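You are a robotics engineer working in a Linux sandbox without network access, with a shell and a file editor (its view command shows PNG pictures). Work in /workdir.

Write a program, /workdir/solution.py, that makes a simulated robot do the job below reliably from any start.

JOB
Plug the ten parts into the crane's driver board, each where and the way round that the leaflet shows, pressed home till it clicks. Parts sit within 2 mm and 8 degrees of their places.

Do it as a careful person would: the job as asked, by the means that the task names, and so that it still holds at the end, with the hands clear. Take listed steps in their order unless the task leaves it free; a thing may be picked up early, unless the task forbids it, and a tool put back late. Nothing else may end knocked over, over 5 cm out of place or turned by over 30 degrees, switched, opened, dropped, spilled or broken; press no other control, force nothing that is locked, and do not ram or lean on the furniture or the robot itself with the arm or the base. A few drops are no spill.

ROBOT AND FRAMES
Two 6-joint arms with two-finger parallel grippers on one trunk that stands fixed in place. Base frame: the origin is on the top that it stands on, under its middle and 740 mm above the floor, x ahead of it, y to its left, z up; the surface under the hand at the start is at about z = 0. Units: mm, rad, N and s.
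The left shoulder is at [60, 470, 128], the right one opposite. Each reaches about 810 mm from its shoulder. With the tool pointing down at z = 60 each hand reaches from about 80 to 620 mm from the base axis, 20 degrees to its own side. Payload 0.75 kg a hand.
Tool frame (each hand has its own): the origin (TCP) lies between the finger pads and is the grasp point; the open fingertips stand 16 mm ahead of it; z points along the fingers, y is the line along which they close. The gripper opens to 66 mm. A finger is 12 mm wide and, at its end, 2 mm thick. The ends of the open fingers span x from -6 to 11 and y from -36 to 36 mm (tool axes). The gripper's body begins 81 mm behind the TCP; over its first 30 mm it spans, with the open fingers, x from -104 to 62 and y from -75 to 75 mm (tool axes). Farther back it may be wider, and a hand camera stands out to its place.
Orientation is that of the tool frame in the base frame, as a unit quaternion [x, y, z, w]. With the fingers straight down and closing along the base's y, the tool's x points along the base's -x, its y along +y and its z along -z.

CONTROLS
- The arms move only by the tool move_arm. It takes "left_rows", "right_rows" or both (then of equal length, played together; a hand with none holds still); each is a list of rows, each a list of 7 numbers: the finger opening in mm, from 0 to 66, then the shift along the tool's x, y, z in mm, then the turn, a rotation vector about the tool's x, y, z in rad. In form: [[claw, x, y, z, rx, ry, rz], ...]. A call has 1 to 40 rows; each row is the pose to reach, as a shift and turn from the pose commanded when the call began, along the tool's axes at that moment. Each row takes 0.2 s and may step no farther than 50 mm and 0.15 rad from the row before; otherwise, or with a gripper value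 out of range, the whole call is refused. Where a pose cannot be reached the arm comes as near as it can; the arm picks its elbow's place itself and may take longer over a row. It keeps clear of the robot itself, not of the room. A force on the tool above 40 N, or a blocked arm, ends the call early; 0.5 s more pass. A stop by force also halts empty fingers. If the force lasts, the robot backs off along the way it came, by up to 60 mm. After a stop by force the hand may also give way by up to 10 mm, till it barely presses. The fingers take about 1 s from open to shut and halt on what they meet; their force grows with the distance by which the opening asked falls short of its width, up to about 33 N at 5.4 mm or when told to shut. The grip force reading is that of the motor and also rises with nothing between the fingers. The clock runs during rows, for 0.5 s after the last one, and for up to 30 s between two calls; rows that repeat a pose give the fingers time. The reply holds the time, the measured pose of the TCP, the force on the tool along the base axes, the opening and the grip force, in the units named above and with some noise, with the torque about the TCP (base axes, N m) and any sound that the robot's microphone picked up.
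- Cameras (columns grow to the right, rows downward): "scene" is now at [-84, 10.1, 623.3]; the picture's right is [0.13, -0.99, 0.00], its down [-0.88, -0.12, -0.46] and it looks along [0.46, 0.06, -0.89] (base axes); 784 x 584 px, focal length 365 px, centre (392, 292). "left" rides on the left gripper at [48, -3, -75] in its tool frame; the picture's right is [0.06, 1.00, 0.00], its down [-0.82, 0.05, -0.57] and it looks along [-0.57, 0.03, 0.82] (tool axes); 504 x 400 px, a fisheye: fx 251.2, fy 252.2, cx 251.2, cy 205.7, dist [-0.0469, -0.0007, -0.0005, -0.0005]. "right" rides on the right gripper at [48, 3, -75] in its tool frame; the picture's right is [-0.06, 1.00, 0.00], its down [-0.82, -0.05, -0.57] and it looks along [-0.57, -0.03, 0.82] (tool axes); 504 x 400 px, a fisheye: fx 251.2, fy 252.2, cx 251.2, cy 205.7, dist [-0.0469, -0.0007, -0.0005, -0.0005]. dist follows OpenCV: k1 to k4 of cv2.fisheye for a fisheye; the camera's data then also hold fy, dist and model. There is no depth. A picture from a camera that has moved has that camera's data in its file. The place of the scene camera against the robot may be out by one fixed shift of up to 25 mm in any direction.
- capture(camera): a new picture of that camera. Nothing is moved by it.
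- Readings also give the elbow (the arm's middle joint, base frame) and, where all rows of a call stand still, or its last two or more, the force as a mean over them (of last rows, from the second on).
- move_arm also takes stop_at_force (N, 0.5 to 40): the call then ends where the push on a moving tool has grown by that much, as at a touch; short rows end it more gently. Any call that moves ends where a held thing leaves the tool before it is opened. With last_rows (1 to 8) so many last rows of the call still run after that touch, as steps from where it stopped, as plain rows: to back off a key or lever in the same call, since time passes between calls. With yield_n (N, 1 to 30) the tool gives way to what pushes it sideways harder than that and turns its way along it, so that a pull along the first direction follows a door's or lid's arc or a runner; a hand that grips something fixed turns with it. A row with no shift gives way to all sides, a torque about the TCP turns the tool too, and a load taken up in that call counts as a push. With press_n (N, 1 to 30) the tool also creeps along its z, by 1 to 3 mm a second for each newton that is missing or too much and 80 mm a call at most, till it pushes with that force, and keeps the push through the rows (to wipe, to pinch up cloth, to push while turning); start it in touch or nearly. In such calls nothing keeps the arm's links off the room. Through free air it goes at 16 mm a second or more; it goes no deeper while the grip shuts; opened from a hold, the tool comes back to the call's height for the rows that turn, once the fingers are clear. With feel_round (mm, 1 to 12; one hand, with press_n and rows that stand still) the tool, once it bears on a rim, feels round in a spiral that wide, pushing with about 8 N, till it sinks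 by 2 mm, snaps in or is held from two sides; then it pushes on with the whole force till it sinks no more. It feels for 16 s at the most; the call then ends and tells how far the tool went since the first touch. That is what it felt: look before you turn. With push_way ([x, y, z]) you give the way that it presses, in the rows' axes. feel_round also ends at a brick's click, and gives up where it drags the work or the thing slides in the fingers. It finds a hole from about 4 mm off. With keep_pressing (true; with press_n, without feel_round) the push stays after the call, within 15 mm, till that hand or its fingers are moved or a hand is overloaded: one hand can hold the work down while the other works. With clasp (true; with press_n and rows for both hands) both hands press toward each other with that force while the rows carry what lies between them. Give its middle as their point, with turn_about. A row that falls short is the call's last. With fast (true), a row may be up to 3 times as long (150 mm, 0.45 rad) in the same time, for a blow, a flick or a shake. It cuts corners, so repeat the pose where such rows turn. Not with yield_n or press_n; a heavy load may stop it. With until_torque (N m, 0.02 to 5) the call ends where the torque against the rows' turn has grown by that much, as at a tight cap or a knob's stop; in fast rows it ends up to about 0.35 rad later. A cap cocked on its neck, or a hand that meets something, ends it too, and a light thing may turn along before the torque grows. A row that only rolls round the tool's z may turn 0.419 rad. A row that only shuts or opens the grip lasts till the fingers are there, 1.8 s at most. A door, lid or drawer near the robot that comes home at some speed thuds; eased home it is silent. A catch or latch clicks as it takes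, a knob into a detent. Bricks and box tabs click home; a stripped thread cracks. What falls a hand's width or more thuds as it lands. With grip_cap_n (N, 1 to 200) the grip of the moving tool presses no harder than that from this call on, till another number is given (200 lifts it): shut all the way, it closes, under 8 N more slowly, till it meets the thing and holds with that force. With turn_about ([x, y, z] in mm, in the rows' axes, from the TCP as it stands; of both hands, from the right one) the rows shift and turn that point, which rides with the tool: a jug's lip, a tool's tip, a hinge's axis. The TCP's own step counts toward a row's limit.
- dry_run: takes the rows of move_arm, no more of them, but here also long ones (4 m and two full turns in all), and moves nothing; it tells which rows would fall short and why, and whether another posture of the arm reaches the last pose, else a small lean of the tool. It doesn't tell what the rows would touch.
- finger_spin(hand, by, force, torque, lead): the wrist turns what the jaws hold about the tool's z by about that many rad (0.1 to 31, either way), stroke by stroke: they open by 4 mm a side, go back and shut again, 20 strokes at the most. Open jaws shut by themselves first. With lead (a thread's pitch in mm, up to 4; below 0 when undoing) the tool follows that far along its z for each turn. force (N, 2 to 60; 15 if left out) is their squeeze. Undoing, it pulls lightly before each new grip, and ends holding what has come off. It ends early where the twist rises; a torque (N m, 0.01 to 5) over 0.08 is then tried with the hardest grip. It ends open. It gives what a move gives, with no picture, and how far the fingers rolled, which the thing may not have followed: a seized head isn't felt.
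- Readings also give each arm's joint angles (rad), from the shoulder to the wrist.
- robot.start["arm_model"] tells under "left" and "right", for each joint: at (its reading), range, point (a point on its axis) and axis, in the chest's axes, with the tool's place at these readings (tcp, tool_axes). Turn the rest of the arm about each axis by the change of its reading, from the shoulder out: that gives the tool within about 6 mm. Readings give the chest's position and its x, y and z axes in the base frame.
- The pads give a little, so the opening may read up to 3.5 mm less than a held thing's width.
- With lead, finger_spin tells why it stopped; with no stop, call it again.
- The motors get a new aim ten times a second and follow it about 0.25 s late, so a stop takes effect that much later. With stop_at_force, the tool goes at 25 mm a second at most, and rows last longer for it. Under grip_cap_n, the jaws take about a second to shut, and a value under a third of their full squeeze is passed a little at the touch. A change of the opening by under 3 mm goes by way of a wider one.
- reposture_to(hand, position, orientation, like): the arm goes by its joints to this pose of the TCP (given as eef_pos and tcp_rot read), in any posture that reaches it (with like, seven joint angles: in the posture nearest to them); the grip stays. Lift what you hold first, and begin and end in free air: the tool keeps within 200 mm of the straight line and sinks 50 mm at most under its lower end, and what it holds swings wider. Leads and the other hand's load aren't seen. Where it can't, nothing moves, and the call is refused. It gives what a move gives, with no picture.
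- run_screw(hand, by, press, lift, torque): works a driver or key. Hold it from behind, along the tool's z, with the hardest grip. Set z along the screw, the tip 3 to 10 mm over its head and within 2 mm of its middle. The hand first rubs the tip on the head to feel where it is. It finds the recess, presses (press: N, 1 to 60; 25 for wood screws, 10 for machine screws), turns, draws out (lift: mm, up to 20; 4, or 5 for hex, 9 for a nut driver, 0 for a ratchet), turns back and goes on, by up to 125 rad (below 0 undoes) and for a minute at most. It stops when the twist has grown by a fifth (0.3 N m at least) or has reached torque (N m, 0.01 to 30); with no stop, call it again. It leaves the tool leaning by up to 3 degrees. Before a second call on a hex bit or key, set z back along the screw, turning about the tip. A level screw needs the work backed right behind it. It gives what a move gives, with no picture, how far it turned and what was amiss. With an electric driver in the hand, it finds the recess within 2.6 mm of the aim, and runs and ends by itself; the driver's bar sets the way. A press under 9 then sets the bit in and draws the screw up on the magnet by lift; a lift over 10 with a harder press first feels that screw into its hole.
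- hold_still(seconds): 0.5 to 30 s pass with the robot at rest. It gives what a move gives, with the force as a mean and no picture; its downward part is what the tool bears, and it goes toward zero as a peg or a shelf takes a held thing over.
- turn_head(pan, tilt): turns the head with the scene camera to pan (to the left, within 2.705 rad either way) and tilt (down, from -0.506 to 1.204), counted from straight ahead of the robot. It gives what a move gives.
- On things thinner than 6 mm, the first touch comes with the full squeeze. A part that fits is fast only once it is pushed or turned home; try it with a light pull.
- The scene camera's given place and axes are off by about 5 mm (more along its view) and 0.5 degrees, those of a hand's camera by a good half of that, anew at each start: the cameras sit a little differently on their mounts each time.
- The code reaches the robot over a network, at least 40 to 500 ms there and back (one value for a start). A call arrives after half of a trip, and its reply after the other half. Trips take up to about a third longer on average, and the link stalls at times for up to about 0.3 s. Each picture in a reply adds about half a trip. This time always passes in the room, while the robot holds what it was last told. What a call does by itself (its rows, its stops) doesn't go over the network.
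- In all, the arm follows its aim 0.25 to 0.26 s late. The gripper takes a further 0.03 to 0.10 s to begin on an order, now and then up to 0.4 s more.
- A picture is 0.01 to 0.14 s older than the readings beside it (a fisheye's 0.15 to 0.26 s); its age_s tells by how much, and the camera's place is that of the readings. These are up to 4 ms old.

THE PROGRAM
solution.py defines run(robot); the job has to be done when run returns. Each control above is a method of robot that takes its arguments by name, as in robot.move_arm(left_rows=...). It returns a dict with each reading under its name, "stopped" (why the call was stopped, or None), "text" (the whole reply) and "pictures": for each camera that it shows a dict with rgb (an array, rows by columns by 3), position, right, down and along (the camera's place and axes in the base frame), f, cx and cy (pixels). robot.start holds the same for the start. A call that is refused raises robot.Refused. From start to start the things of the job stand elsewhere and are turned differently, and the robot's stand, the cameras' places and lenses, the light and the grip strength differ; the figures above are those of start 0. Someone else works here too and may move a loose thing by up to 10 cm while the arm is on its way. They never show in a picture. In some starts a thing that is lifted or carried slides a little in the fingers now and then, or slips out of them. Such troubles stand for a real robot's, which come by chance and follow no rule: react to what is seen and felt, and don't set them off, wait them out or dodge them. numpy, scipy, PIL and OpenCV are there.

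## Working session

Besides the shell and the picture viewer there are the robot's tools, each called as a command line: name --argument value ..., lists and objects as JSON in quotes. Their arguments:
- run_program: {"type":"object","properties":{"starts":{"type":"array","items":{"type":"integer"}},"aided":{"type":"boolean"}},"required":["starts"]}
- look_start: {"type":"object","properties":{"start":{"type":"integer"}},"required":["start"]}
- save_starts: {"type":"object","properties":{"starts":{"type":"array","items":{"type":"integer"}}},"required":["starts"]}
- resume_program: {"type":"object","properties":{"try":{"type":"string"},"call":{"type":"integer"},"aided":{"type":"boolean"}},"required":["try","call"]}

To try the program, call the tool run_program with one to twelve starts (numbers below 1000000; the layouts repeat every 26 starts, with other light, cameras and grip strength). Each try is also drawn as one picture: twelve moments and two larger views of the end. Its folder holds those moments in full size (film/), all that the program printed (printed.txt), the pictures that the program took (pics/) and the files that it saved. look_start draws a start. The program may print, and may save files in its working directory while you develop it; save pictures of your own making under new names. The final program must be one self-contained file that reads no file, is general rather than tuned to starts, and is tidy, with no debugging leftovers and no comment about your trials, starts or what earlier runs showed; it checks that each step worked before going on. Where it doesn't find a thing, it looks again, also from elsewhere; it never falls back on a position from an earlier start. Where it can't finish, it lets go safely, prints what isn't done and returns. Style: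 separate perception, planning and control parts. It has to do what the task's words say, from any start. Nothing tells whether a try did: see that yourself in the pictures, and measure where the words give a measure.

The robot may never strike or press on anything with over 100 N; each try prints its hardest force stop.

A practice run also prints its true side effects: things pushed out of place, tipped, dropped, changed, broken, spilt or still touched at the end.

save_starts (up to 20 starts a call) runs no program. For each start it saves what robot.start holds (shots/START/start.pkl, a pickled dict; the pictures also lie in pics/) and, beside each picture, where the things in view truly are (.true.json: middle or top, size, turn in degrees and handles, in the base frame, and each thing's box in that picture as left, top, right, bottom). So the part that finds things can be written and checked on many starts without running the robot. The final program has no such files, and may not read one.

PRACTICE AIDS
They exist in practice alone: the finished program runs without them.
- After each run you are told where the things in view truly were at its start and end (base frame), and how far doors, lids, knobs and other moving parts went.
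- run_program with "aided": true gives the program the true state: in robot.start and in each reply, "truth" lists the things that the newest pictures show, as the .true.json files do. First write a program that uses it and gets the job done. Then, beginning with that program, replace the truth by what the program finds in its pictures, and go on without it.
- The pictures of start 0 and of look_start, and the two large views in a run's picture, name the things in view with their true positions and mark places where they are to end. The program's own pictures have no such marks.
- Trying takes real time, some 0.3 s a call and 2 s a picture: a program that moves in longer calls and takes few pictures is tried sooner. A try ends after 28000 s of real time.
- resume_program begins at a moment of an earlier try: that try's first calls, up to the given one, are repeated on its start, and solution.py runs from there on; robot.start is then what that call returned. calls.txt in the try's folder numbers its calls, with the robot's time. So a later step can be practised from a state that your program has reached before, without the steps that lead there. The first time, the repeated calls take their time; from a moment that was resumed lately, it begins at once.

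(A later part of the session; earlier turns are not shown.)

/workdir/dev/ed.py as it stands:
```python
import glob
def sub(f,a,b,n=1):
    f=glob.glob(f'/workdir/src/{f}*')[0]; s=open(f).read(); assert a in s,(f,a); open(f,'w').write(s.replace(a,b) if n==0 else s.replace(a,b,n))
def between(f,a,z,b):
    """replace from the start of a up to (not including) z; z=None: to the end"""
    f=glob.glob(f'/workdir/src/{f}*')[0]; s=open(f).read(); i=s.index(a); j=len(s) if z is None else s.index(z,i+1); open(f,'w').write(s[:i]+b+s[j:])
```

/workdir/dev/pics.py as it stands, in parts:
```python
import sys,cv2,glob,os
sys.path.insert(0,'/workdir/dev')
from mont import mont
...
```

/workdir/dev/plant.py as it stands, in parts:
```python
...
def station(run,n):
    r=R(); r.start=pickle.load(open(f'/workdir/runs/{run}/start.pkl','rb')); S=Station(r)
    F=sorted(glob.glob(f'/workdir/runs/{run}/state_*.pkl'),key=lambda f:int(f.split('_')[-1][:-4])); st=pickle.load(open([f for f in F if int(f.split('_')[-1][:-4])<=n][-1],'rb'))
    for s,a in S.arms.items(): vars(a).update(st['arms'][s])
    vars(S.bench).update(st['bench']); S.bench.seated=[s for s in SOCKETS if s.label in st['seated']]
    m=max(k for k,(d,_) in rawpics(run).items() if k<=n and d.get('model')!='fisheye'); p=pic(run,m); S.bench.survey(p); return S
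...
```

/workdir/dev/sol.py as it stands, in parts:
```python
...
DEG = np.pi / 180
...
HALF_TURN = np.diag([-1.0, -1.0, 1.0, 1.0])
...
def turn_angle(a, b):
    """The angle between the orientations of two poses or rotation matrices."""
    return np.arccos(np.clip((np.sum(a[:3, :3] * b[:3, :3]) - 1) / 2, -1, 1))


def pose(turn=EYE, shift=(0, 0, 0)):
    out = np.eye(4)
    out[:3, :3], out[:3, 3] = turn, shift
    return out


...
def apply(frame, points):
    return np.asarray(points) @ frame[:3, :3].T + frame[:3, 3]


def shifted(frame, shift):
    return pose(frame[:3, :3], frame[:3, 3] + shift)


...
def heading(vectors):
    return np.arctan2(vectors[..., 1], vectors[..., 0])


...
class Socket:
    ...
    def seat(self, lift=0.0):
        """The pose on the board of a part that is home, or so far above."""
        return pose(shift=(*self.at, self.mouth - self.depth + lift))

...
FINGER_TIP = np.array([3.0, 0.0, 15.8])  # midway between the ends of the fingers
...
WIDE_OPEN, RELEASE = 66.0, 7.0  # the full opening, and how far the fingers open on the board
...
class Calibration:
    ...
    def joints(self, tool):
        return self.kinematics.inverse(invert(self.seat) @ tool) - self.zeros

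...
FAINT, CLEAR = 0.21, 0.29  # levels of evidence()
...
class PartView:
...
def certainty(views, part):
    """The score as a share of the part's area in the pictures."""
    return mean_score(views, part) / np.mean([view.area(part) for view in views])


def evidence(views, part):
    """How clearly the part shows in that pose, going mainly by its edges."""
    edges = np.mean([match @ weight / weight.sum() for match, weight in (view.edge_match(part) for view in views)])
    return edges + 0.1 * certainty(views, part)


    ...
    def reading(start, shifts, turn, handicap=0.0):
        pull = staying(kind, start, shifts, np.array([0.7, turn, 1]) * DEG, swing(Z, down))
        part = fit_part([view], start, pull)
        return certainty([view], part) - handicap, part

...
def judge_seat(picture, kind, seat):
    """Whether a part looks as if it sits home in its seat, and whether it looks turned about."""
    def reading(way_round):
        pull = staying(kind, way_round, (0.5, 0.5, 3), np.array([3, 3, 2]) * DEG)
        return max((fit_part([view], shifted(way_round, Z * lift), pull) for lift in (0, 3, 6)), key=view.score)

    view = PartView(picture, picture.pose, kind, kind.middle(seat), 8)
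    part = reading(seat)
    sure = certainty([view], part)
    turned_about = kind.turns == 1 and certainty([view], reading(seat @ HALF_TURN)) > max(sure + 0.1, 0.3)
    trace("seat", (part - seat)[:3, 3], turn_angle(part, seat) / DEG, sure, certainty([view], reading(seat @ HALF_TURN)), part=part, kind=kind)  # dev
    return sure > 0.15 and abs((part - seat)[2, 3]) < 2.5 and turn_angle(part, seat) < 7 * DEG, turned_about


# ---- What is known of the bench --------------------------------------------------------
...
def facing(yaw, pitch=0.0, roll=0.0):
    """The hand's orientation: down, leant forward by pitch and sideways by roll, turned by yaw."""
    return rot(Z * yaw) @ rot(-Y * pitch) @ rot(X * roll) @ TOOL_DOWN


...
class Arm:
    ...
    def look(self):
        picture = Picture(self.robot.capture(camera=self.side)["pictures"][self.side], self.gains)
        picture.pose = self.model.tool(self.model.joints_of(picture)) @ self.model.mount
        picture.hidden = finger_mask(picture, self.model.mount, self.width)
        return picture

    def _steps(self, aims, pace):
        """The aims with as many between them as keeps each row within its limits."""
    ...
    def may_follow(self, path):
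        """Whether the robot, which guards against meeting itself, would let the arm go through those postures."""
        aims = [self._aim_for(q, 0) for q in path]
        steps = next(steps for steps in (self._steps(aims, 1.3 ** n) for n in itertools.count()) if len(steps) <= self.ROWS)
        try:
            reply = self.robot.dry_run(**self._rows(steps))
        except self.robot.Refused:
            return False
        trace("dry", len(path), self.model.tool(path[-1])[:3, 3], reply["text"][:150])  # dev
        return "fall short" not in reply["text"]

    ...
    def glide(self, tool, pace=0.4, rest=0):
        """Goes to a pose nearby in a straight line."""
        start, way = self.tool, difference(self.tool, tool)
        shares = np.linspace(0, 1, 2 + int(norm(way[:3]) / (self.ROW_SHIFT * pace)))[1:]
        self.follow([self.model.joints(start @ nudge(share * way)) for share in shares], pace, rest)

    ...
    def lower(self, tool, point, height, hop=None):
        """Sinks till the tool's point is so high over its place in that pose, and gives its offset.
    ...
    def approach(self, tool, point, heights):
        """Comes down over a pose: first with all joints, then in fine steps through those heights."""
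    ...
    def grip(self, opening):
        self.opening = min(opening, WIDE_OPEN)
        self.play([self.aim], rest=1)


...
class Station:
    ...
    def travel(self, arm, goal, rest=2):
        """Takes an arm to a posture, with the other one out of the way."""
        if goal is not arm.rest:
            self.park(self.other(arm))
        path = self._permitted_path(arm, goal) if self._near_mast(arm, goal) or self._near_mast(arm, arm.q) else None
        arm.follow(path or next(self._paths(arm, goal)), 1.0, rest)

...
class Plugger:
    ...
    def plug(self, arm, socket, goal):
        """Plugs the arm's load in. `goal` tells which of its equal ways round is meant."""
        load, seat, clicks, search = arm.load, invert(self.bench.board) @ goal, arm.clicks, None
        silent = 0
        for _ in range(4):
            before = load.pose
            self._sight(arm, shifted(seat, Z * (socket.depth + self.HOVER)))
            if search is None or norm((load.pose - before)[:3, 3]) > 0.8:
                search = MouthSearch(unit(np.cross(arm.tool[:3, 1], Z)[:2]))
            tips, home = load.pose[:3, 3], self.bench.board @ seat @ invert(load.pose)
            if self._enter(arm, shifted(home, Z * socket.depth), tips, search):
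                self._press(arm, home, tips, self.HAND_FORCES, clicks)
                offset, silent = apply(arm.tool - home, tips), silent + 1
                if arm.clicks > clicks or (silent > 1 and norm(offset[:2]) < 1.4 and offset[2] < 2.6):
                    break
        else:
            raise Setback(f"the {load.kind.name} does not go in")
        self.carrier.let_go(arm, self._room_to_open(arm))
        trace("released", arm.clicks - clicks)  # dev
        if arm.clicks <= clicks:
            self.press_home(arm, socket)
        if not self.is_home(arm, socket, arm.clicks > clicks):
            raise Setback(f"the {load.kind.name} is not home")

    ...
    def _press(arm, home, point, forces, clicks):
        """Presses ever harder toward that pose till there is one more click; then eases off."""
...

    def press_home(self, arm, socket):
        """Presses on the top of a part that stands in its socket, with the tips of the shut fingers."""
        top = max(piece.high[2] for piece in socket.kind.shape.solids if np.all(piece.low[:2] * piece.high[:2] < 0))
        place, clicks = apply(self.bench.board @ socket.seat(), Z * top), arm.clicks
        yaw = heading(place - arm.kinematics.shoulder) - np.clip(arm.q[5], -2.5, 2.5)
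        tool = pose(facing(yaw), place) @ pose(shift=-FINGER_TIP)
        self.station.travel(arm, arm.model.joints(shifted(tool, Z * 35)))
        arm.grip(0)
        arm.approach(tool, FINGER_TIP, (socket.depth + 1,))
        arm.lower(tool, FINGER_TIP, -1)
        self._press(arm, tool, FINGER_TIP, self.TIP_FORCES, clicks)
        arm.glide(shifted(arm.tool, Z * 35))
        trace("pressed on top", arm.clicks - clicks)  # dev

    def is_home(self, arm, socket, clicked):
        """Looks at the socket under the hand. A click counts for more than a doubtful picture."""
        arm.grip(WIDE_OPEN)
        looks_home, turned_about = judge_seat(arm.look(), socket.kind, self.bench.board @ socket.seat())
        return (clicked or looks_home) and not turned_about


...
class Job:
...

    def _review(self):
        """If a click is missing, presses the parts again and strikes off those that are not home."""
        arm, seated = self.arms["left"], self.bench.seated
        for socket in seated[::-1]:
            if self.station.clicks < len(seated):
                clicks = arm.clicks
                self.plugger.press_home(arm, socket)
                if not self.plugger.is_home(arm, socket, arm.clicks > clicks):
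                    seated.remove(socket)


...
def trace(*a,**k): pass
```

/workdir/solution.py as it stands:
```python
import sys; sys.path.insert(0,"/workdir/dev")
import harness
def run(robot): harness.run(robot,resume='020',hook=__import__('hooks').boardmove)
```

```bash
cd /workdir && cat > /tmp/e.py <<'EOF'
import sys; sys.path.insert(0,'/workdir/dev')
from ed import *
between('24','    part = reading(seat)\n',None,'''    part = reading(seat)
    sure = certainty([view], part)
    turned_about = kind.turns == 1 and certainty([view], reading(seat @ HALF_TURN)) > max(sure + 0.1, 0.3)
    trace("seat", (part - seat)[:3, 3], turn_angle(part, seat) / DEG, sure, evidence([view], part), certainty([view], reading(seat @ HALF_TURN)), part=part, kind=kind)  # dev
    in_place = abs((part - seat)[2, 3]) < 3 and turn_angle(part, seat) < 7 * DEG
    return in_place and evidence([view], part) > FAINT, turned_about
''')
sub('44','''        if arm.clicks <= clicks:
            self.press_home(arm, socket)
        if not self.is_home(arm, socket, arm.clicks > clicks):
''','''        if not self.confirm(arm, socket, clicks):
''')
between('44','    def press_home(',None,'''    def _press_on_top(self, arm, socket):
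        """Presses on a part in its socket with the shut fingertips. Tells if its top is at the right height."""
        top = max(piece.high[2] for piece in socket.kind.shape.solids if np.all(piece.low[:2] * piece.high[:2] < 0))
        place, clicks = apply(self.bench.board @ socket.seat(), Z * top), arm.clicks
        yaw = heading(place - arm.kinematics.shoulder) - np.clip(arm.q[5], -2.5, 2.5)
        tool = pose(facing(yaw), place) @ pose(shift=-FINGER_TIP)
        self.station.travel(arm, arm.model.joints(shifted(tool, Z * 35)))
        arm.grip(0)
        arm.approach(tool, FINGER_TIP, (socket.depth + 1,))
        arm.lower(tool, FINGER_TIP, -1)
        self._press(arm, tool, FINGER_TIP, self.TIP_FORCES, clicks)
        height = apply(arm.tool - tool, FINGER_TIP)[2]
        arm.glide(shifted(arm.tool, Z * 35))
        trace("pressed on top", arm.clicks - clicks, height)  # dev
        return -1.2 < height < 2.2

    def confirm(self, arm, socket, clicks):
        """Whether a part is home, and the right way round.

        One that has added no click to that number is pressed again. It must then click, or else both
        feel and look home.
        """
        feels_home = arm.clicks > clicks or self._press_on_top(arm, socket)
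        arm.grip(WIDE_OPEN)
        looks_home, turned_about = judge_seat(arm.look(), socket.kind, self.bench.board @ socket.seat())
        return (arm.clicks > clicks or (feels_home and looks_home)) and not turned_about
''')
between('45','    def _review(','\n\ndef run','''    def _review(self):
        """While a click is missing, presses the parts again; if it stays so, strikes off those not home."""
        arm, seated = self.arms["left"], self.bench.seated
        doubtful = [socket for socket in seated[::-1]
                    if self.station.clicks < len(seated) and not self.plugger.confirm(arm, socket, arm.clicks)]
        if self.station.clicks < len(seated):
            self.bench.seated = [socket for socket in seated if socket not in doubtful]
''')
sub('40','''        steps = next(steps for steps in (self._steps(aims, 1.3 ** n) for n in itertools.count()) if len(steps) <= self.ROWS)
''','''        ever_coarser = (self._steps(aims, 1.3 ** n) for n in itertools.count())
        steps = next(steps for steps in ever_coarser if len(steps) <= self.ROWS)
''')
EOF
python3 /tmp/e.py && grep -n "press_home\|is_home" -r src dev/*.py | grep -v "dev/sol.py"; awk 'length>120 && !/# dev$/ {print FILENAME": "FNR": "$0}' src/*.py; cat dev/hooks.py
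```

```text
src/21_table.py: 164:             votes.append((on_line.sum(), yaw, np.median(ahead), aside[on_line].min(initial=0), aside[on_line].max(initial=0)))
src/30_room.py: 85:         yaw, pitch, roll, distance, ahead = random.uniform((-np.pi, -0.6, -0.7, 170, -0.45), (np.pi, 1, 0.7, 310, -0.15))
import sol,numpy as np
from sol import *
def resync(job):
    S=job.station; a=S.arms['left']; r=S.robot
    S.catch_up()
    def rep(tag):
        sol.trace(tag,((a.q-a.rest)*1e3).round(1))
    def cycle(tag):
        for k in range(2):
            a.bias[:]=0; a.follow([a.rest+np.array([-.1,-.1,.1,.1,.1,.1])]); a.bias[:]=0; a.follow([a.rest],1,2); rep(tag)
    cycle('before')
    # spoil the tracked aim on purpose
    r.move_arm(left_rows=[[66,5,3,-4,0.01,0.01,0.02]])
    cycle('spoilt')
    aim=a._aim_for(a.q,0); T=a.kinematics.forward(aim); q=a.q
    x=r.reposture_to(hand='left',position=T[:3,3].tolist(),orientation=Rotation.from_matrix(T[:3,:3]).as_quat().tolist(),like=list(map(float,r.hold_still(seconds=0.5)['left_joint angles'])))
    sol.trace(x['text'],x['stopped']); a._read(x); a.aim=aim; sol.trace('moved',((a.q-q)*1e3).round(1))
    cycle('resynced')

def closeups(job):
    import sol, numpy as np
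    from sol import pose, facing, viewing, DEG, Z, apply
    job._fill(sol.SOCKETS[-1])
    st=job.station; arm=job.arms['left']; b=job.bench
    arm.opening=66
    for at in ((-50,0,10),(50,0,10)):
        t=apply(b.board,at)
        st.travel(arm,arm.model.joints(viewing(facing(0,0),arm.model.mount,t,170,-0.3))); arm.look()
    fr,lo,hi=b.leaflet[0]
    print(fr.round(2),lo,hi)
    c=apply(fr,(lo+hi)/2)
    for dy in (90,0,-90):
      for dz in (-45,30):
        t=c+np.array([dz*0.6,dy,dz])
        tool=viewing(facing(0,75*DEG),arm.model.mount,t,175,-0.35)
        q=arm.model.joints(tool)
        print(st.room(arm).arm_clearance(arm.model,q,sol.OPEN_HAND), arm.kinematics.leeway(q))
        if st.room(arm).arm_clearance(arm.model,q,sol.OPEN_HAND)>0 and arm.kinematics.leeway(q)>-0.1:
            st.travel(arm,q); arm.look()

def boardmove(job):
    P=job.plugger; s=P._sight; todo=[pose(rot(Z*0.3),(30,-50,0)),pose(rot(Z*0.05),(8,-10,0))]
    def sight(arm,hover):
        if todo: job.bench.board=job.bench.board@todo.pop(0)
        s(arm,hover)
    P._sight=sight; job.arms['left'].clicks-=1; sol.Job.ROUNDS=1
    job.run()
```

```bash
cd /workdir && cat src/21_table.py src/30_room.py
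```

```text
# ---- The table as a whole --------------------------------------------------------------

def tint(rgb):
    """Red less green and green less blue, as shares of the brightness."""
    rgb = np.asarray(rgb, np.float32)
    return -np.diff(rgb) / (rgb.max(-1, keepdims=True) + 8)


def ramp(values, zero, one):
    return np.clip((values - zero) / (one - zero), 0, 1)


def disc(diameter):
    return cv2.getStructuringElement(cv2.MORPH_ELLIPSE, (int(diameter) | 1,) * 2)


def opened(mask, diameter):
    return cv2.morphologyEx(mask.astype(np.uint8), cv2.MORPH_OPEN, disc(diameter)) > 0


def grown(mask, diameter):
    return cv2.dilate(mask.astype(np.uint8), disc(diameter)) > 0


def patches(mask, least=1):
    """The connected patches of a mask with at least so many cells, the largest first."""
    _, labels, stats, _ = cv2.connectedComponentsWithStats(mask.astype(np.uint8))
    sizes = stats[1:, cv2.CC_STAT_AREA]
    return (labels == label + 1 for label in np.argsort(-sizes) if sizes[label] >= least)


class TableView:
    """A picture flattened onto the table: what is wood, what is mat, and what lies on them."""

    CELL = 2.0
    HUES = {  # per kind: the middle and half width of its hue in degrees, least saturation, area
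        PROCESSOR: (220, 22, 0.2, 650), AMPLIFIER: (0, 16, 0.3, 170), DISPLAY: (282, 28, 0.17, 400),
        FUSE: (53, 11, 0.15, 250), SHORT_PLUG: (120, 42, 0.18, 250), LONG_PLUG: (120, 42, 0.18, 400),
        RELAY: (24, 11, 0.5, 700)}

    def __init__(self, picture, low=(-30, -560), high=(730, 560), height=8.0):
        xs, ys = (np.arange(a, b, self.CELL) for a, b in zip(low, high))
        self.picture = picture
        self.places = np.stack(np.broadcast_arrays(xs[:, None], ys[None], height), -1)
        pixels = picture.pixels(apply(invert(picture.pose), self.places))
        self.seen = picture.shows(pixels)
        self.rgb = sample(cv2.GaussianBlur(picture.rgb, (0, 0), 0.6), pixels)
        self.hue, self.saturation, value = cv2.split(cv2.cvtColor(self.rgb.astype(np.float32), cv2.COLOR_RGB2HSV))
        self.chroma = chroma(self.rgb)
        red, yellow = np.moveaxis(self.chroma, 2, 0)
        burnt = sample(picture.burnt.astype(np.float32), pixels) > 0.2
        wooden = self.seen & (np.abs(yellow - 0.38) < 0.22) & (red < 0.4) & ((red > 0.08) | burnt)
        self.light = value / (np.median(value[wooden]) if wooden.mean() > 0.05 else np.percentile(value, 75) + 1)
        self.wood = wooden & (self.light > 0.45)
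        self.pale = self.seen & (np.abs(yellow - 0.04) < 0.12) & (np.abs(red - 0.15) < 0.25) & (self.light > 0.72)
        self.pink = self.seen & (np.abs(yellow - 0.04) < 0.12) & (np.abs(red - 0.27) < 0.12) & (self.light > 0.55)
        self.bulky = opened(~self.wood & ~self.pink & ~(self.pale & burnt), 50 / self.CELL)
        around = cv2.medianBlur(self.rgb, 35)
        unlike_around = ramp(norm(self.chroma - chroma(around)), 0.04, 0.12)
        unlike_table = ramp(box_distance(self.chroma, np.array([0.2, 0.0]), np.array([0.28, 0.42])), 0.07, 0.14)
        shade = value / (around.max(2) + 1.0) - 0.22 * ramp(self.saturation, 0.24, 0.16)
        self.odd = np.maximum(unlike_around * unlike_table, ramp(shade, 0.65, 0.5))
        self.odd *= self.seen & ~grown(self.bulky, 3)

    def covered_by(self, block, margin=0.0):
        frame, low, high = block
        return box_distance(apply(invert(frame), self.places)[..., :2], low[:2], high[:2]) < margin

    def behind(self, blocks, margin):
        """The cells that those boxes hide from the camera."""
        hidden = np.zeros(self.seen.size, bool)
        for frame, low, high in blocks:
            hidden |= hidden_by(apply(invert(frame), self.places.reshape(-1, 3)),
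                                (invert(frame) @ self.picture.pose)[:3, 3], [low - margin], [high + margin])
        return hidden.reshape(self.seen.shape)

    def changed_since(self, earlier):
        """How much each cell has changed since an earlier picture of the same camera."""
        pixels = self.picture.pixels(apply(invert(self.picture.pose), self.places))
        before = sample(cv2.GaussianBlur(earlier.rgb, (0, 0), 0.6), pixels).astype(np.float32)
        before *= np.median((self.rgb[self.wood] + 1.0) / (before[self.wood] + 1), axis=0)
        return ramp(norm(self.rgb - before), 18, 40) * self.seen

    def _area(self, share, spread):
        """The square mm of a map's cells round each cell."""
        return cv2.GaussianBlur(share.astype(np.float32), (0, 0), spread / self.CELL) * 2 * np.pi * spread ** 2

    def _coloured(self, kind):
        hue, half, least, _ = self.HUES[kind]
        return (ramp(np.abs((self.hue - hue + 180) % 360 - 180), half + 3, half - 3)
                * ramp(self.saturation, least, least + 0.12))

    def likeness(self, kind, odd):
        """For each cell how much it looks like the middle of such a part, from 0 to about 1."""
        def compact(share, full):
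            spread = 0.35 * np.sqrt(full) + 2
            return np.tanh(2.5 * (self._area(odd * share, spread) - self._area(odd * share, 2.5 * spread) / 4) / full)

        def rivals(*kinds):
            return self._area(odd * sum(map(self._coloured, kinds)), 11) / 120

        dark = ramp(self.light, 0.6, 0.45) * ramp(self.saturation, 0.6, 0.45)
        if kind is KNOB:
            grey = ramp(self.saturation, 0.24, 0.15) * ramp(self.light, 0.35, 0.5) * ramp(self.light, 1.25, 1.0)
            return compact(grey, 400) - rivals(PROCESSOR, AMPLIFIER, DISPLAY) - self._area(self.light < 0.35, 14) / 300
        likeness = compact(self._coloured(kind), self.HUES[kind][3])
        if kind in (SHORT_PLUG, LONG_PLUG):
            size = cv2.dilate(self._area(odd * self._coloured(kind), 18), disc(15))
            likeness *= 1 - 0.5 * (ramp(size, 200, 500) if kind is SHORT_PLUG else ramp(size, 500, 200))
        elif kind is AMPLIFIER:  # from below it is dark
            likeness = np.maximum(likeness, 0.6 * compact(dark, 350)) - rivals(DISPLAY, PROCESSOR, LONG_PLUG)
            likeness -= np.maximum(rivals(RELAY) - 0.5, 0) / 2
        elif kind is FUSE:  # the display has a yellow tab
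            likeness -= rivals(DISPLAY)
        return likeness

    def sightings(self, kind, odd, least=0.1):
        """Places where such a part may lie, with their likeness, the likeliest first."""
        likeness = self.likeness(kind, odd)
        peaks = (likeness >= cv2.dilate(likeness, disc(24 / self.CELL))) & (likeness > least)
        return sorted(zip(self.places[peaks], likeness[peaks]), key=lambda sighting: -sighting[1])

    def _box_round(self, mask, height, inset=0.0):
        centre, size, angle = cv2.minAreaRect(self.places[mask][:, :2].astype(np.float32))
        half = np.maximum(np.divide(size, 2) - inset, 2)
        return pose(rot(Z * angle * DEG), (*centre, 0)), np.r_[-half, 0], np.r_[half, height]

    def small_things(self, odd):
        """Boxes round the small things that stand out."""
        return [self._box_round(patch, 26, 2) for patch in patches(opened(odd > 0.6, 3), 110 / self.CELL ** 2)]

    def heap(self):
        """Boxes for the blue cloth, which is highest in its middle."""
        blue = opened((np.abs(self.hue - 208) < 22) & (self.saturation > 0.25), 22 / self.CELL)
        cloth = next(patches(blue, 5000 / self.CELL ** 2), blue & False)
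        inside = cv2.distanceTransform(cloth.astype(np.uint8), cv2.DIST_L2, 3) * self.CELL
        some = np.s_[::12, ::12]
        return cloth, [(pose(shift=(*place[:2], 0)), np.array([-12, -12, 0]), np.array([12, 12, min(1.6 * depth, 90)]))
                       for place, depth in zip(self.places[some].reshape(-1, 3), inside[some].ravel()) if depth > 12]

    def mat(self):
        """The pose of the pink mat's top, or None."""
        for mask in (self.pink | self.pale, self.pink):
            for patch in patches(opened(mask, 16 / self.CELL), 2 * MAT_HALF.prod() / self.CELL ** 2):
                frame, _, half = self._box_round(patch, 0)
                if np.abs(half[:2] - MAT_HALF).max() < 16:
                    return frame @ pose(rot(Z * 90 * DEG * (half[1] > half[0])), Z * MAT_TOP)
        return None

    def leaflet(self, elsewhere):
        """The cells that the leaflet hides, and its two leaves; the front one leans back from its foot."""
        paper = grown(opened(self.pale & ~self.pink & ~elsewhere, 8 / self.CELL), 3)
        patch = next(patches(paper & (self.places[..., 0] > 380) & (self.places[..., 0] < 660)), paper)
        columns = np.flatnonzero(patch.any(0))
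        foot = self.places[patch.argmax(0)[columns], columns, :2]
        if len(foot) < 100:
            return patch & False, []
        votes = []
        for yaw in np.arange(-15, 15.1, 0.5) * DEG:
            ahead, aside = (foot @ rot(Z * yaw)[:2, :2]).T
            on_line = np.abs(ahead - np.median(ahead)) < 3
            votes.append((on_line.sum(), yaw, np.median(ahead), aside[on_line].min(initial=0), aside[on_line].max(initial=0)))
        _, yaw, ahead, right, left = max(votes)
        frame = pose(rot(Z * yaw)) @ pose(shift=(ahead + 4, 0, 0))
        ahead, aside, _ = np.moveaxis(apply(invert(frame), self.places), 2, 0)
        spread = 1 + np.maximum(ahead, 0) / 900
        hidden = (ahead > -8) & (aside > right * spread - 8) & (aside < left * spread + 8)
        return hidden, [(frame @ pose(rot(Y * LEAFLET_LEAN)), np.array([0, right, 0]), np.array([40, left, 330])),
                        (frame, np.array([160, right, 0]), np.array([200, left, 265]))]


# ======================================================================================
# Planning
# ======================================================================================

class Room:
    """The table and the boxes (pose, low corner, high corner) that a hand has to keep off."""

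    def __init__(self, blocks):
        frames, lows, highs = map(np.array, zip(*blocks))
        self.axes, self.halves = frames[:, :3, :3], (highs - lows) / 2
        self.middles = frames[:, :3, 3] + np.einsum("nij,nj->ni", self.axes, (lows + highs) / 2)

    def _distances(self, points, which):
        local = (points[None] - self.middles[which, None]) @ self.axes[which]
        return box_distance(local, -self.halves[which, None], self.halves[which, None])

    def gaps(self, points, horizon=45.0):
        """How far each point is from anything, up to the horizon."""
        middle = points.mean(0)
        near = self._distances(middle[None], np.s_[:])[:, 0] < norm(points - middle).max() + horizon
        near &= self.middles[:, 2] + np.sum(np.abs(self.axes[:, 2]) * self.halves, 1) > points[:, 2].min() - horizon
        return np.minimum(self._distances(points, near).min(0, initial=horizon), points[:, 2])

    def clearance(self, tool, hand):
        """By how much the hand has more room than it needs. `hand` comes from hand_points()."""
        points, needs = apply(tool, hand[0]), hand[1]
        return min(np.min(self.gaps(points[some]) - needs[some]) for some in (needs < 3, needs >= 3))

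    def arm_clearance(self, model, q, hand):
        """The same for hand and forearm in a posture. `model` is the arm's calibration."""
        elbow, wrist, _ = model.kinematics.links(q)
        return min(self.clearance(model.tool(q), hand), self.gaps(np.linspace(elbow, wrist, 7), 70).min() - 45)


def facing(yaw, pitch=0.0, roll=0.0):
    """The hand's orientation: down, leant forward by pitch and sideways by roll, turned by yaw."""
    return rot(Z * yaw) @ rot(-Y * pitch) @ rot(X * roll) @ TOOL_DOWN


# ---- Paths -----------------------------------------------------------------------------

def raised(model, q, hand, height):
    """The posture with the shoulder drawn back till all of the hand is that high."""
    for _ in range(3):
        rise = height - apply(model.tool(q), hand[0])[:, 2].min()
        q = q - np.eye(6)[1] * max(rise, 0) / model.lever(q)
    return q


def plan_paths(room, model, hand, start, goal, hub):
    """Ways to the goal, as lists of postures: straight, over the top, by the hub. The clear ones come first."""
    def shortfall(path):
        postures = np.concatenate([np.linspace(a, b, 2 + int(np.max(np.abs(b - a) * (16, 16, 14, 6, 6, 4))))
                                   for a, b in zip([start] + path, path)])
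        places = np.array([model.tool(q)[:3, 3] for q in postures])
        room_left = np.array([room.arm_clearance(model, q, hand) for q in postures])
        wanted = np.minimum(*(room_left[end] - 2 + 0.25 * norm((places - places[end])[:, :2]) for end in (0, -1)))
        return np.max(np.minimum(wanted, 16) - room_left)

    low, high = ([raised(model, q, hand, height) for q in (start, goal)] for height in (75, 125))
    tight = []
    for between in ([], low, high, [low[0], hub, low[1]],
                    [high[0], np.r_[hub[:3], start[3:]], hub, np.r_[hub[:3], goal[3:]], high[1]]):
        lacking = shortfall(between + [goal])
        if lacking <= 0:
            yield between + [goal]
        else:
            tight.append((lacking, between + [goal]))
    yield from (path for _, path in sorted(tight, key=FIRST))


# ---- Places to look from ---------------------------------------------------------------

def viewing(turn, mount, target, distance, ahead=-0.1):
    """The tool's pose from which its camera sees the target, well clear of the fingers."""
    return pose(turn, target - turn @ (mount[:3, 3] + distance * unit(np.array([ahead, 0, 1]))))


def plan_calibration(room, model, start, count):
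    """Postures to see the board from, varied enough to tell the arm's errors apart."""
    random, postures, board = np.random.default_rng(0), [], model.board[:3, 3]
    for _ in range(6000):
        yaw, pitch, roll, distance, ahead = random.uniform((-np.pi, -0.6, -0.7, 170, -0.45), (np.pi, 1, 0.7, 310, -0.15))
        tool = viewing(facing(yaw, pitch, roll), model.mount, board, distance, ahead)
        q = model.joints(tool)
        if (model.kinematics.leeway(q) > 0 and 0.6 < unit((tool @ model.mount)[:3, 3] - board)[2] < 0.95
                and apply(tool, OPEN_HAND[0])[:, 2].min() > 75 and room.arm_clearance(model, q, OPEN_HAND) > 22):
            postures.append(q)
        if len(postures) == 100:
            break
    left, tour = [postures[index] for index in model.most_telling(postures, count)], [start]
    while left:
        tour.append(left.pop(np.argmin([np.abs(q - tour[-1]).max() for q in left])))
    return tour[1:]


def plan_views(room, model, target, distance, eyes):
    """Postures to see the target from at a slant, well apart from earlier eyes; the best first."""
    outward, options = heading(target - model.kinematics.shoulder), []
    for aside, pitch, farther in itertools.product(np.arange(-3, 3.1, 0.3), (25, 12, 38, 50, -15), (1, 1.3)):
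        tool = viewing(facing(outward + aside, pitch * DEG), model.mount, target, distance * farther)
        ray = unit((tool @ model.mount)[:3, 3] - target)
        apart = min([np.arccos(min(ray @ unit(eye - target), 1)) for eye in eyes], default=1)
        cost = 0.4 * abs(abs(aside) - 0.6) + abs(pitch - 25) / 40 + 2 * farther + 6 * max(0.55 - apart, 0)
        options.append((cost, tool))
    for _, tool in sorted(options, key=FIRST):
        q = model.joints(tool)
        if model.kinematics.leeway(q) > 0.02 and room.arm_clearance(model, q, OPEN_HAND) > 12:
            yield q
```

```bash
cd /workdir && cat src/31_route.py
```

```text
# ---- Grasps, and the way of a part to its socket ---------------------------------------

@dataclass
class Grasp:
    tool: np.ndarray  # in the part's frame
    width: float
    cost: float

    @property
    def opening(self):
        return self.width + 14


def grasps_of(kind):
    """Grips across either level axis of the part, from all round that axis."""
    grasps, pitches = [], np.add.outer((-90, 0, 90, 180), (-40, -27, -14, 0, 14, 27, 40)).ravel() * DEG
    for across, sign, pitch in itertools.product((0, 1), (1, -1), pitches):
        closing, side = sign * EYE[across], EYE[1 - across]
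        along = -Z * np.cos(pitch) + side * np.sin(pitch)
        beyond = 3 * abs(np.sin(pitch)) + FINGER_HALF * abs(np.cos(pitch)) - kind.girth[1 - across] / 2
        back = max(beyond + (0.4 if kind is FUSE else 2), 0) * np.sign(np.sin(pitch).round(6))
        tip = Z * kind.waist + 3 * along - back * side
        tool = pose(np.c_[np.cross(closing, along), closing, along], tip) @ pose(shift=-FINGER_TIP)
        grasps.append(Grasp(tool, kind.girth[across], 0.15 * (kind.girth[across] > 1.5 * kind.girth[1 - across])))
    return grasps


def lean_cost(tools):
    """What speaks against gripping or letting go with the hand leant like this."""
    lean, roll = np.arccos(np.clip(-tools[..., 2, 2], -1, 1)), np.abs(tools[..., 2, 1])
    return np.where((lean < 52 * DEG) & (roll < 0.6), 0.5 * (lean / (45 * DEG)) ** 2 + 3 * roll ** 2, np.inf)


@dataclass
class Move:
    """One carry: by which arm, how gripped, and to where."""
    side: str
    grasp: Grasp
    goal: np.ndarray
    final: bool


class RoutePlanner:
    """Finds the cheapest chain of carries from where a part lies to its socket.

    Between two carries the part rests on a free spot, where the other arm may take it over or
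    it is gripped anew from another side. Clearances are checked only along promising chains.
    """

    LONGEST = 4

    def __init__(self, socket, board, models, fixed, loose, spots):
        self.kind, self.models, self.fixed, self.loose = socket.kind, models, fixed, loose
        self.holds = [(side, grasp) for side in models for grasp in grasps_of(self.kind)]
        self.seats = self.kind.alike(board @ socket.seat())
        self.ups = (Y, -Y) if self.kind is FUSE else (Z, X, -X, Y, -Y)
        self.rests = [(self.kind.lying(up, yaw, place), max(60 - room, 0) / 60 + 0.01 * rank + self._tippiness(up))
                      for rank, (place, room) in enumerate(spots)
                      for yaw in np.arange(0, 360, 30) * DEG for up in self.ups]

    def _tippiness(self, up):
        if up[2] or self.kind is FUSE:
            return 0
        return 0.3 * (np.abs(up[:2]) @ self.kind.girth) / min(self.kind.girth)

    def _reach_costs(self, places):
        tools = places[:, None] @ np.array([grasp.tool for _, grasp in self.holds])
        costs = lean_cost(tools)
        costs[-len(self.seats):] *= 1 if self.kind is FUSE else 7
        for side, model in self.models.items():
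            some = np.isfinite(costs) & np.array([side == other for other, _ in self.holds])
            q = model.joints(tools[some])
            leeway = model.kinematics.leeway(q)
            costs[some] += np.where(leeway > 0.04, np.maximum(0.25 - leeway, 0) + 0.03 * np.abs(q[:, 5]), np.inf)
        costs[-len(self.seats):, [side != "left" for side, _ in self.holds]] = np.inf
        return costs

    @staticmethod
    def _tightness(off_fixed, off_loose):
        if off_fixed < -4:
            return np.inf
        return max(2 - off_fixed, 0) ** 2 / 20 + max(3 - off_loose, 0) / 8

    def _floor_cost(self, up, grasp):
        """The least that the clearance costs for a part lying that way up, wherever it lies."""
        tool = self.kind.lying(up, 0, 0 * Z) @ grasp.tool
        if np.isinf(lean_cost(tool)):
            return np.inf
        points, needs = hand_points(grasp.opening)
        room_left = np.min(apply(tool, points)[:, 2] - needs)
        return self._tightness(room_left, room_left)

    def _clearance_cost(self, part, hold, seated):
        side, grasp = self.holds[hold]
        tool, hand = part @ grasp.tool, hand_points(grasp.width + RELEASE if seated else grasp.opening)
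        room_left = self.fixed[side].arm_clearance(self.models[side], self.models[side].joints(tool), hand)
        return self._tightness(room_left, self.loose.clearance(tool, hand))

    def _cheapest(self, costs):
        """The cost of the cheapest chain, and the chain as pairs of place and hold for each grip and each release."""
        carrying = np.array([1 + grasp.cost for _, grasp in self.holds])
        staying_there = np.r_[np.inf, [cost for _, cost in self.rests], np.zeros(len(self.seats))]
        totals, steps, best = np.r_[0, np.full(len(costs) - 1, np.inf)], [], (np.inf, 0, 0)
        for count in range(1, self.LONGEST + 1):
            gripped = totals[:, None] + costs
            released = gripped.min(0) + carrying + costs
            steps.append((gripped.argmin(0), released.argmin(1)))
            totals = released.min(1) + staying_there
            seat = len(costs) - len(self.seats) + totals[-len(self.seats):].argmin()
            best = min(best, (totals[seat], count, seat))
            totals[-len(self.seats):] = np.inf
        cost, count, place = best
        chain = []
        for source, hold in reversed(steps[:count]):
            chain = [(source[hold[place]], hold[place]), (place, hold[place])] + chain
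            place = chain[0][0]
        return cost, chain

    def first_moves(self, part, sides, failed):
        """The first carries of the best chains, by arms of those sides. `failed` lists tool poses to shun.

        Where no square grip will do, the fingers come a little askew and turn the part as they shut.
        """
        for skew in (0, 8, -8, 16, -16):
            askew = turned(part, rot(Z * skew * DEG), self.kind.middle(part))
            for side, grasp, goal, final in self._first_carries(askew, sides, failed):
                yield Move(side, Grasp(invert(part) @ askew @ grasp.tool, grasp.width, grasp.cost), goal, final)

    def _first_carries(self, part, sides, failed):
        places = np.array([part] + [rest for rest, _ in self.rests] + self.seats)
        costs, checked = self._reach_costs(places), set()
        costs[0, [side not in sides for side, _ in self.holds]] = np.inf
        for (index, (_, grasp)), tool in itertools.product(enumerate(self.holds), failed):
            miss = difference(tool, part @ grasp.tool)
            costs[0, index] += 1.2 * (norm(miss[:3]) < 20 and norm(miss[3:]) < 25 * DEG)
        tightness = np.zeros(costs.shape)
        for first, up in enumerate(self.ups, 1):
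            tightness[first:-len(self.seats):len(self.ups)] = [self._floor_cost(up, grasp) for _, grasp in self.holds]
        for slack in np.linspace(0, 4, 300):
            cost, chain = self._cheapest(costs + tightness)
            if np.isinf(cost):
                return
            hoped = sum(tightness[step] for step in chain)
            first_grips = [(0, hold) for hold in np.flatnonzero(np.isfinite(costs[0]))]
            for place, hold in set(chain + first_grips) - checked:
                tightness[place, hold] = self._clearance_cost(places[place], hold, place > len(self.rests))
                checked.add((place, hold))
            if sum(tightness[step] for step in chain) <= hoped + slack:
                place, hold = chain[1]
                yield *self.holds[hold], places[place], place > len(self.rests)
                costs[0, hold] = np.inf


# ---- Feeling for a socket --------------------------------------------------------------

class MouthSearch:
    """Where the part has to come down to enter its socket, given where it did not."""

    STEP, PLAY = 0.15, 0.6

    def __init__(self, unsure):
        """`unsure` is the level direction in which the part's place in the hand is least known."""
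        line = np.arange(-30, 31) * self.STEP
        self.offsets = np.stack(np.meshgrid(line, line), -1)
        along, across = self.offsets @ unsure, self.offsets @ (unsure[::-1] * [1, -1])
        self.belief = sum(share * np.exp(-0.5 * ((along / 1.4) ** 2 + across ** 2) / spread ** 2) / spread ** 2
                          for share, spread in ((0.8, 0.5), (0.2, 1.2)))

    def missed(self, offset):
        self.belief *= 1 - 0.85 * np.exp(-(norm(self.offsets - offset) / self.PLAY) ** 3)

    def best(self):
        chance = cv2.GaussianBlur(self.belief, (0, 0), 0.4 / self.STEP)
        return self.offsets[np.unravel_index(chance.argmax(), chance.shape)]
```

```bash
cd /workdir && cat > /tmp/e.py <<'EOF'
import sys; sys.path.insert(0,'/workdir/dev')
from ed import *
sub('21','''            on_line = np.abs(ahead - np.median(ahead)) < 3
            votes.append((on_line.sum(), yaw, np.median(ahead), aside[on_line].min(initial=0), aside[on_line].max(initial=0)))
''','''            on_line = aside[np.abs(ahead - np.median(ahead)) < 3]
            votes.append((len(on_line), yaw, np.median(ahead), on_line.min(initial=0), on_line.max(initial=0)))
''')
sub('30','''    for _ in range(6000):
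        yaw, pitch, roll, distance, ahead = random.uniform((-np.pi, -0.6, -0.7, 170, -0.45), (np.pi, 1, 0.7, 310, -0.15))
''','''    least, most = (-np.pi, -0.6, -0.7, 170, -0.45), (np.pi, 1, 0.7, 310, -0.15)
    for yaw, pitch, roll, distance, ahead in random.uniform(least, most, (6000, 5)):
''')
EOF
python3 /tmp/e.py && ./mk "limit=1200" && cat solution.py
```

```text
import sys; sys.path.insert(0,"/workdir/dev")
import harness
def run(robot): harness.run(robot,limit=1200)
```

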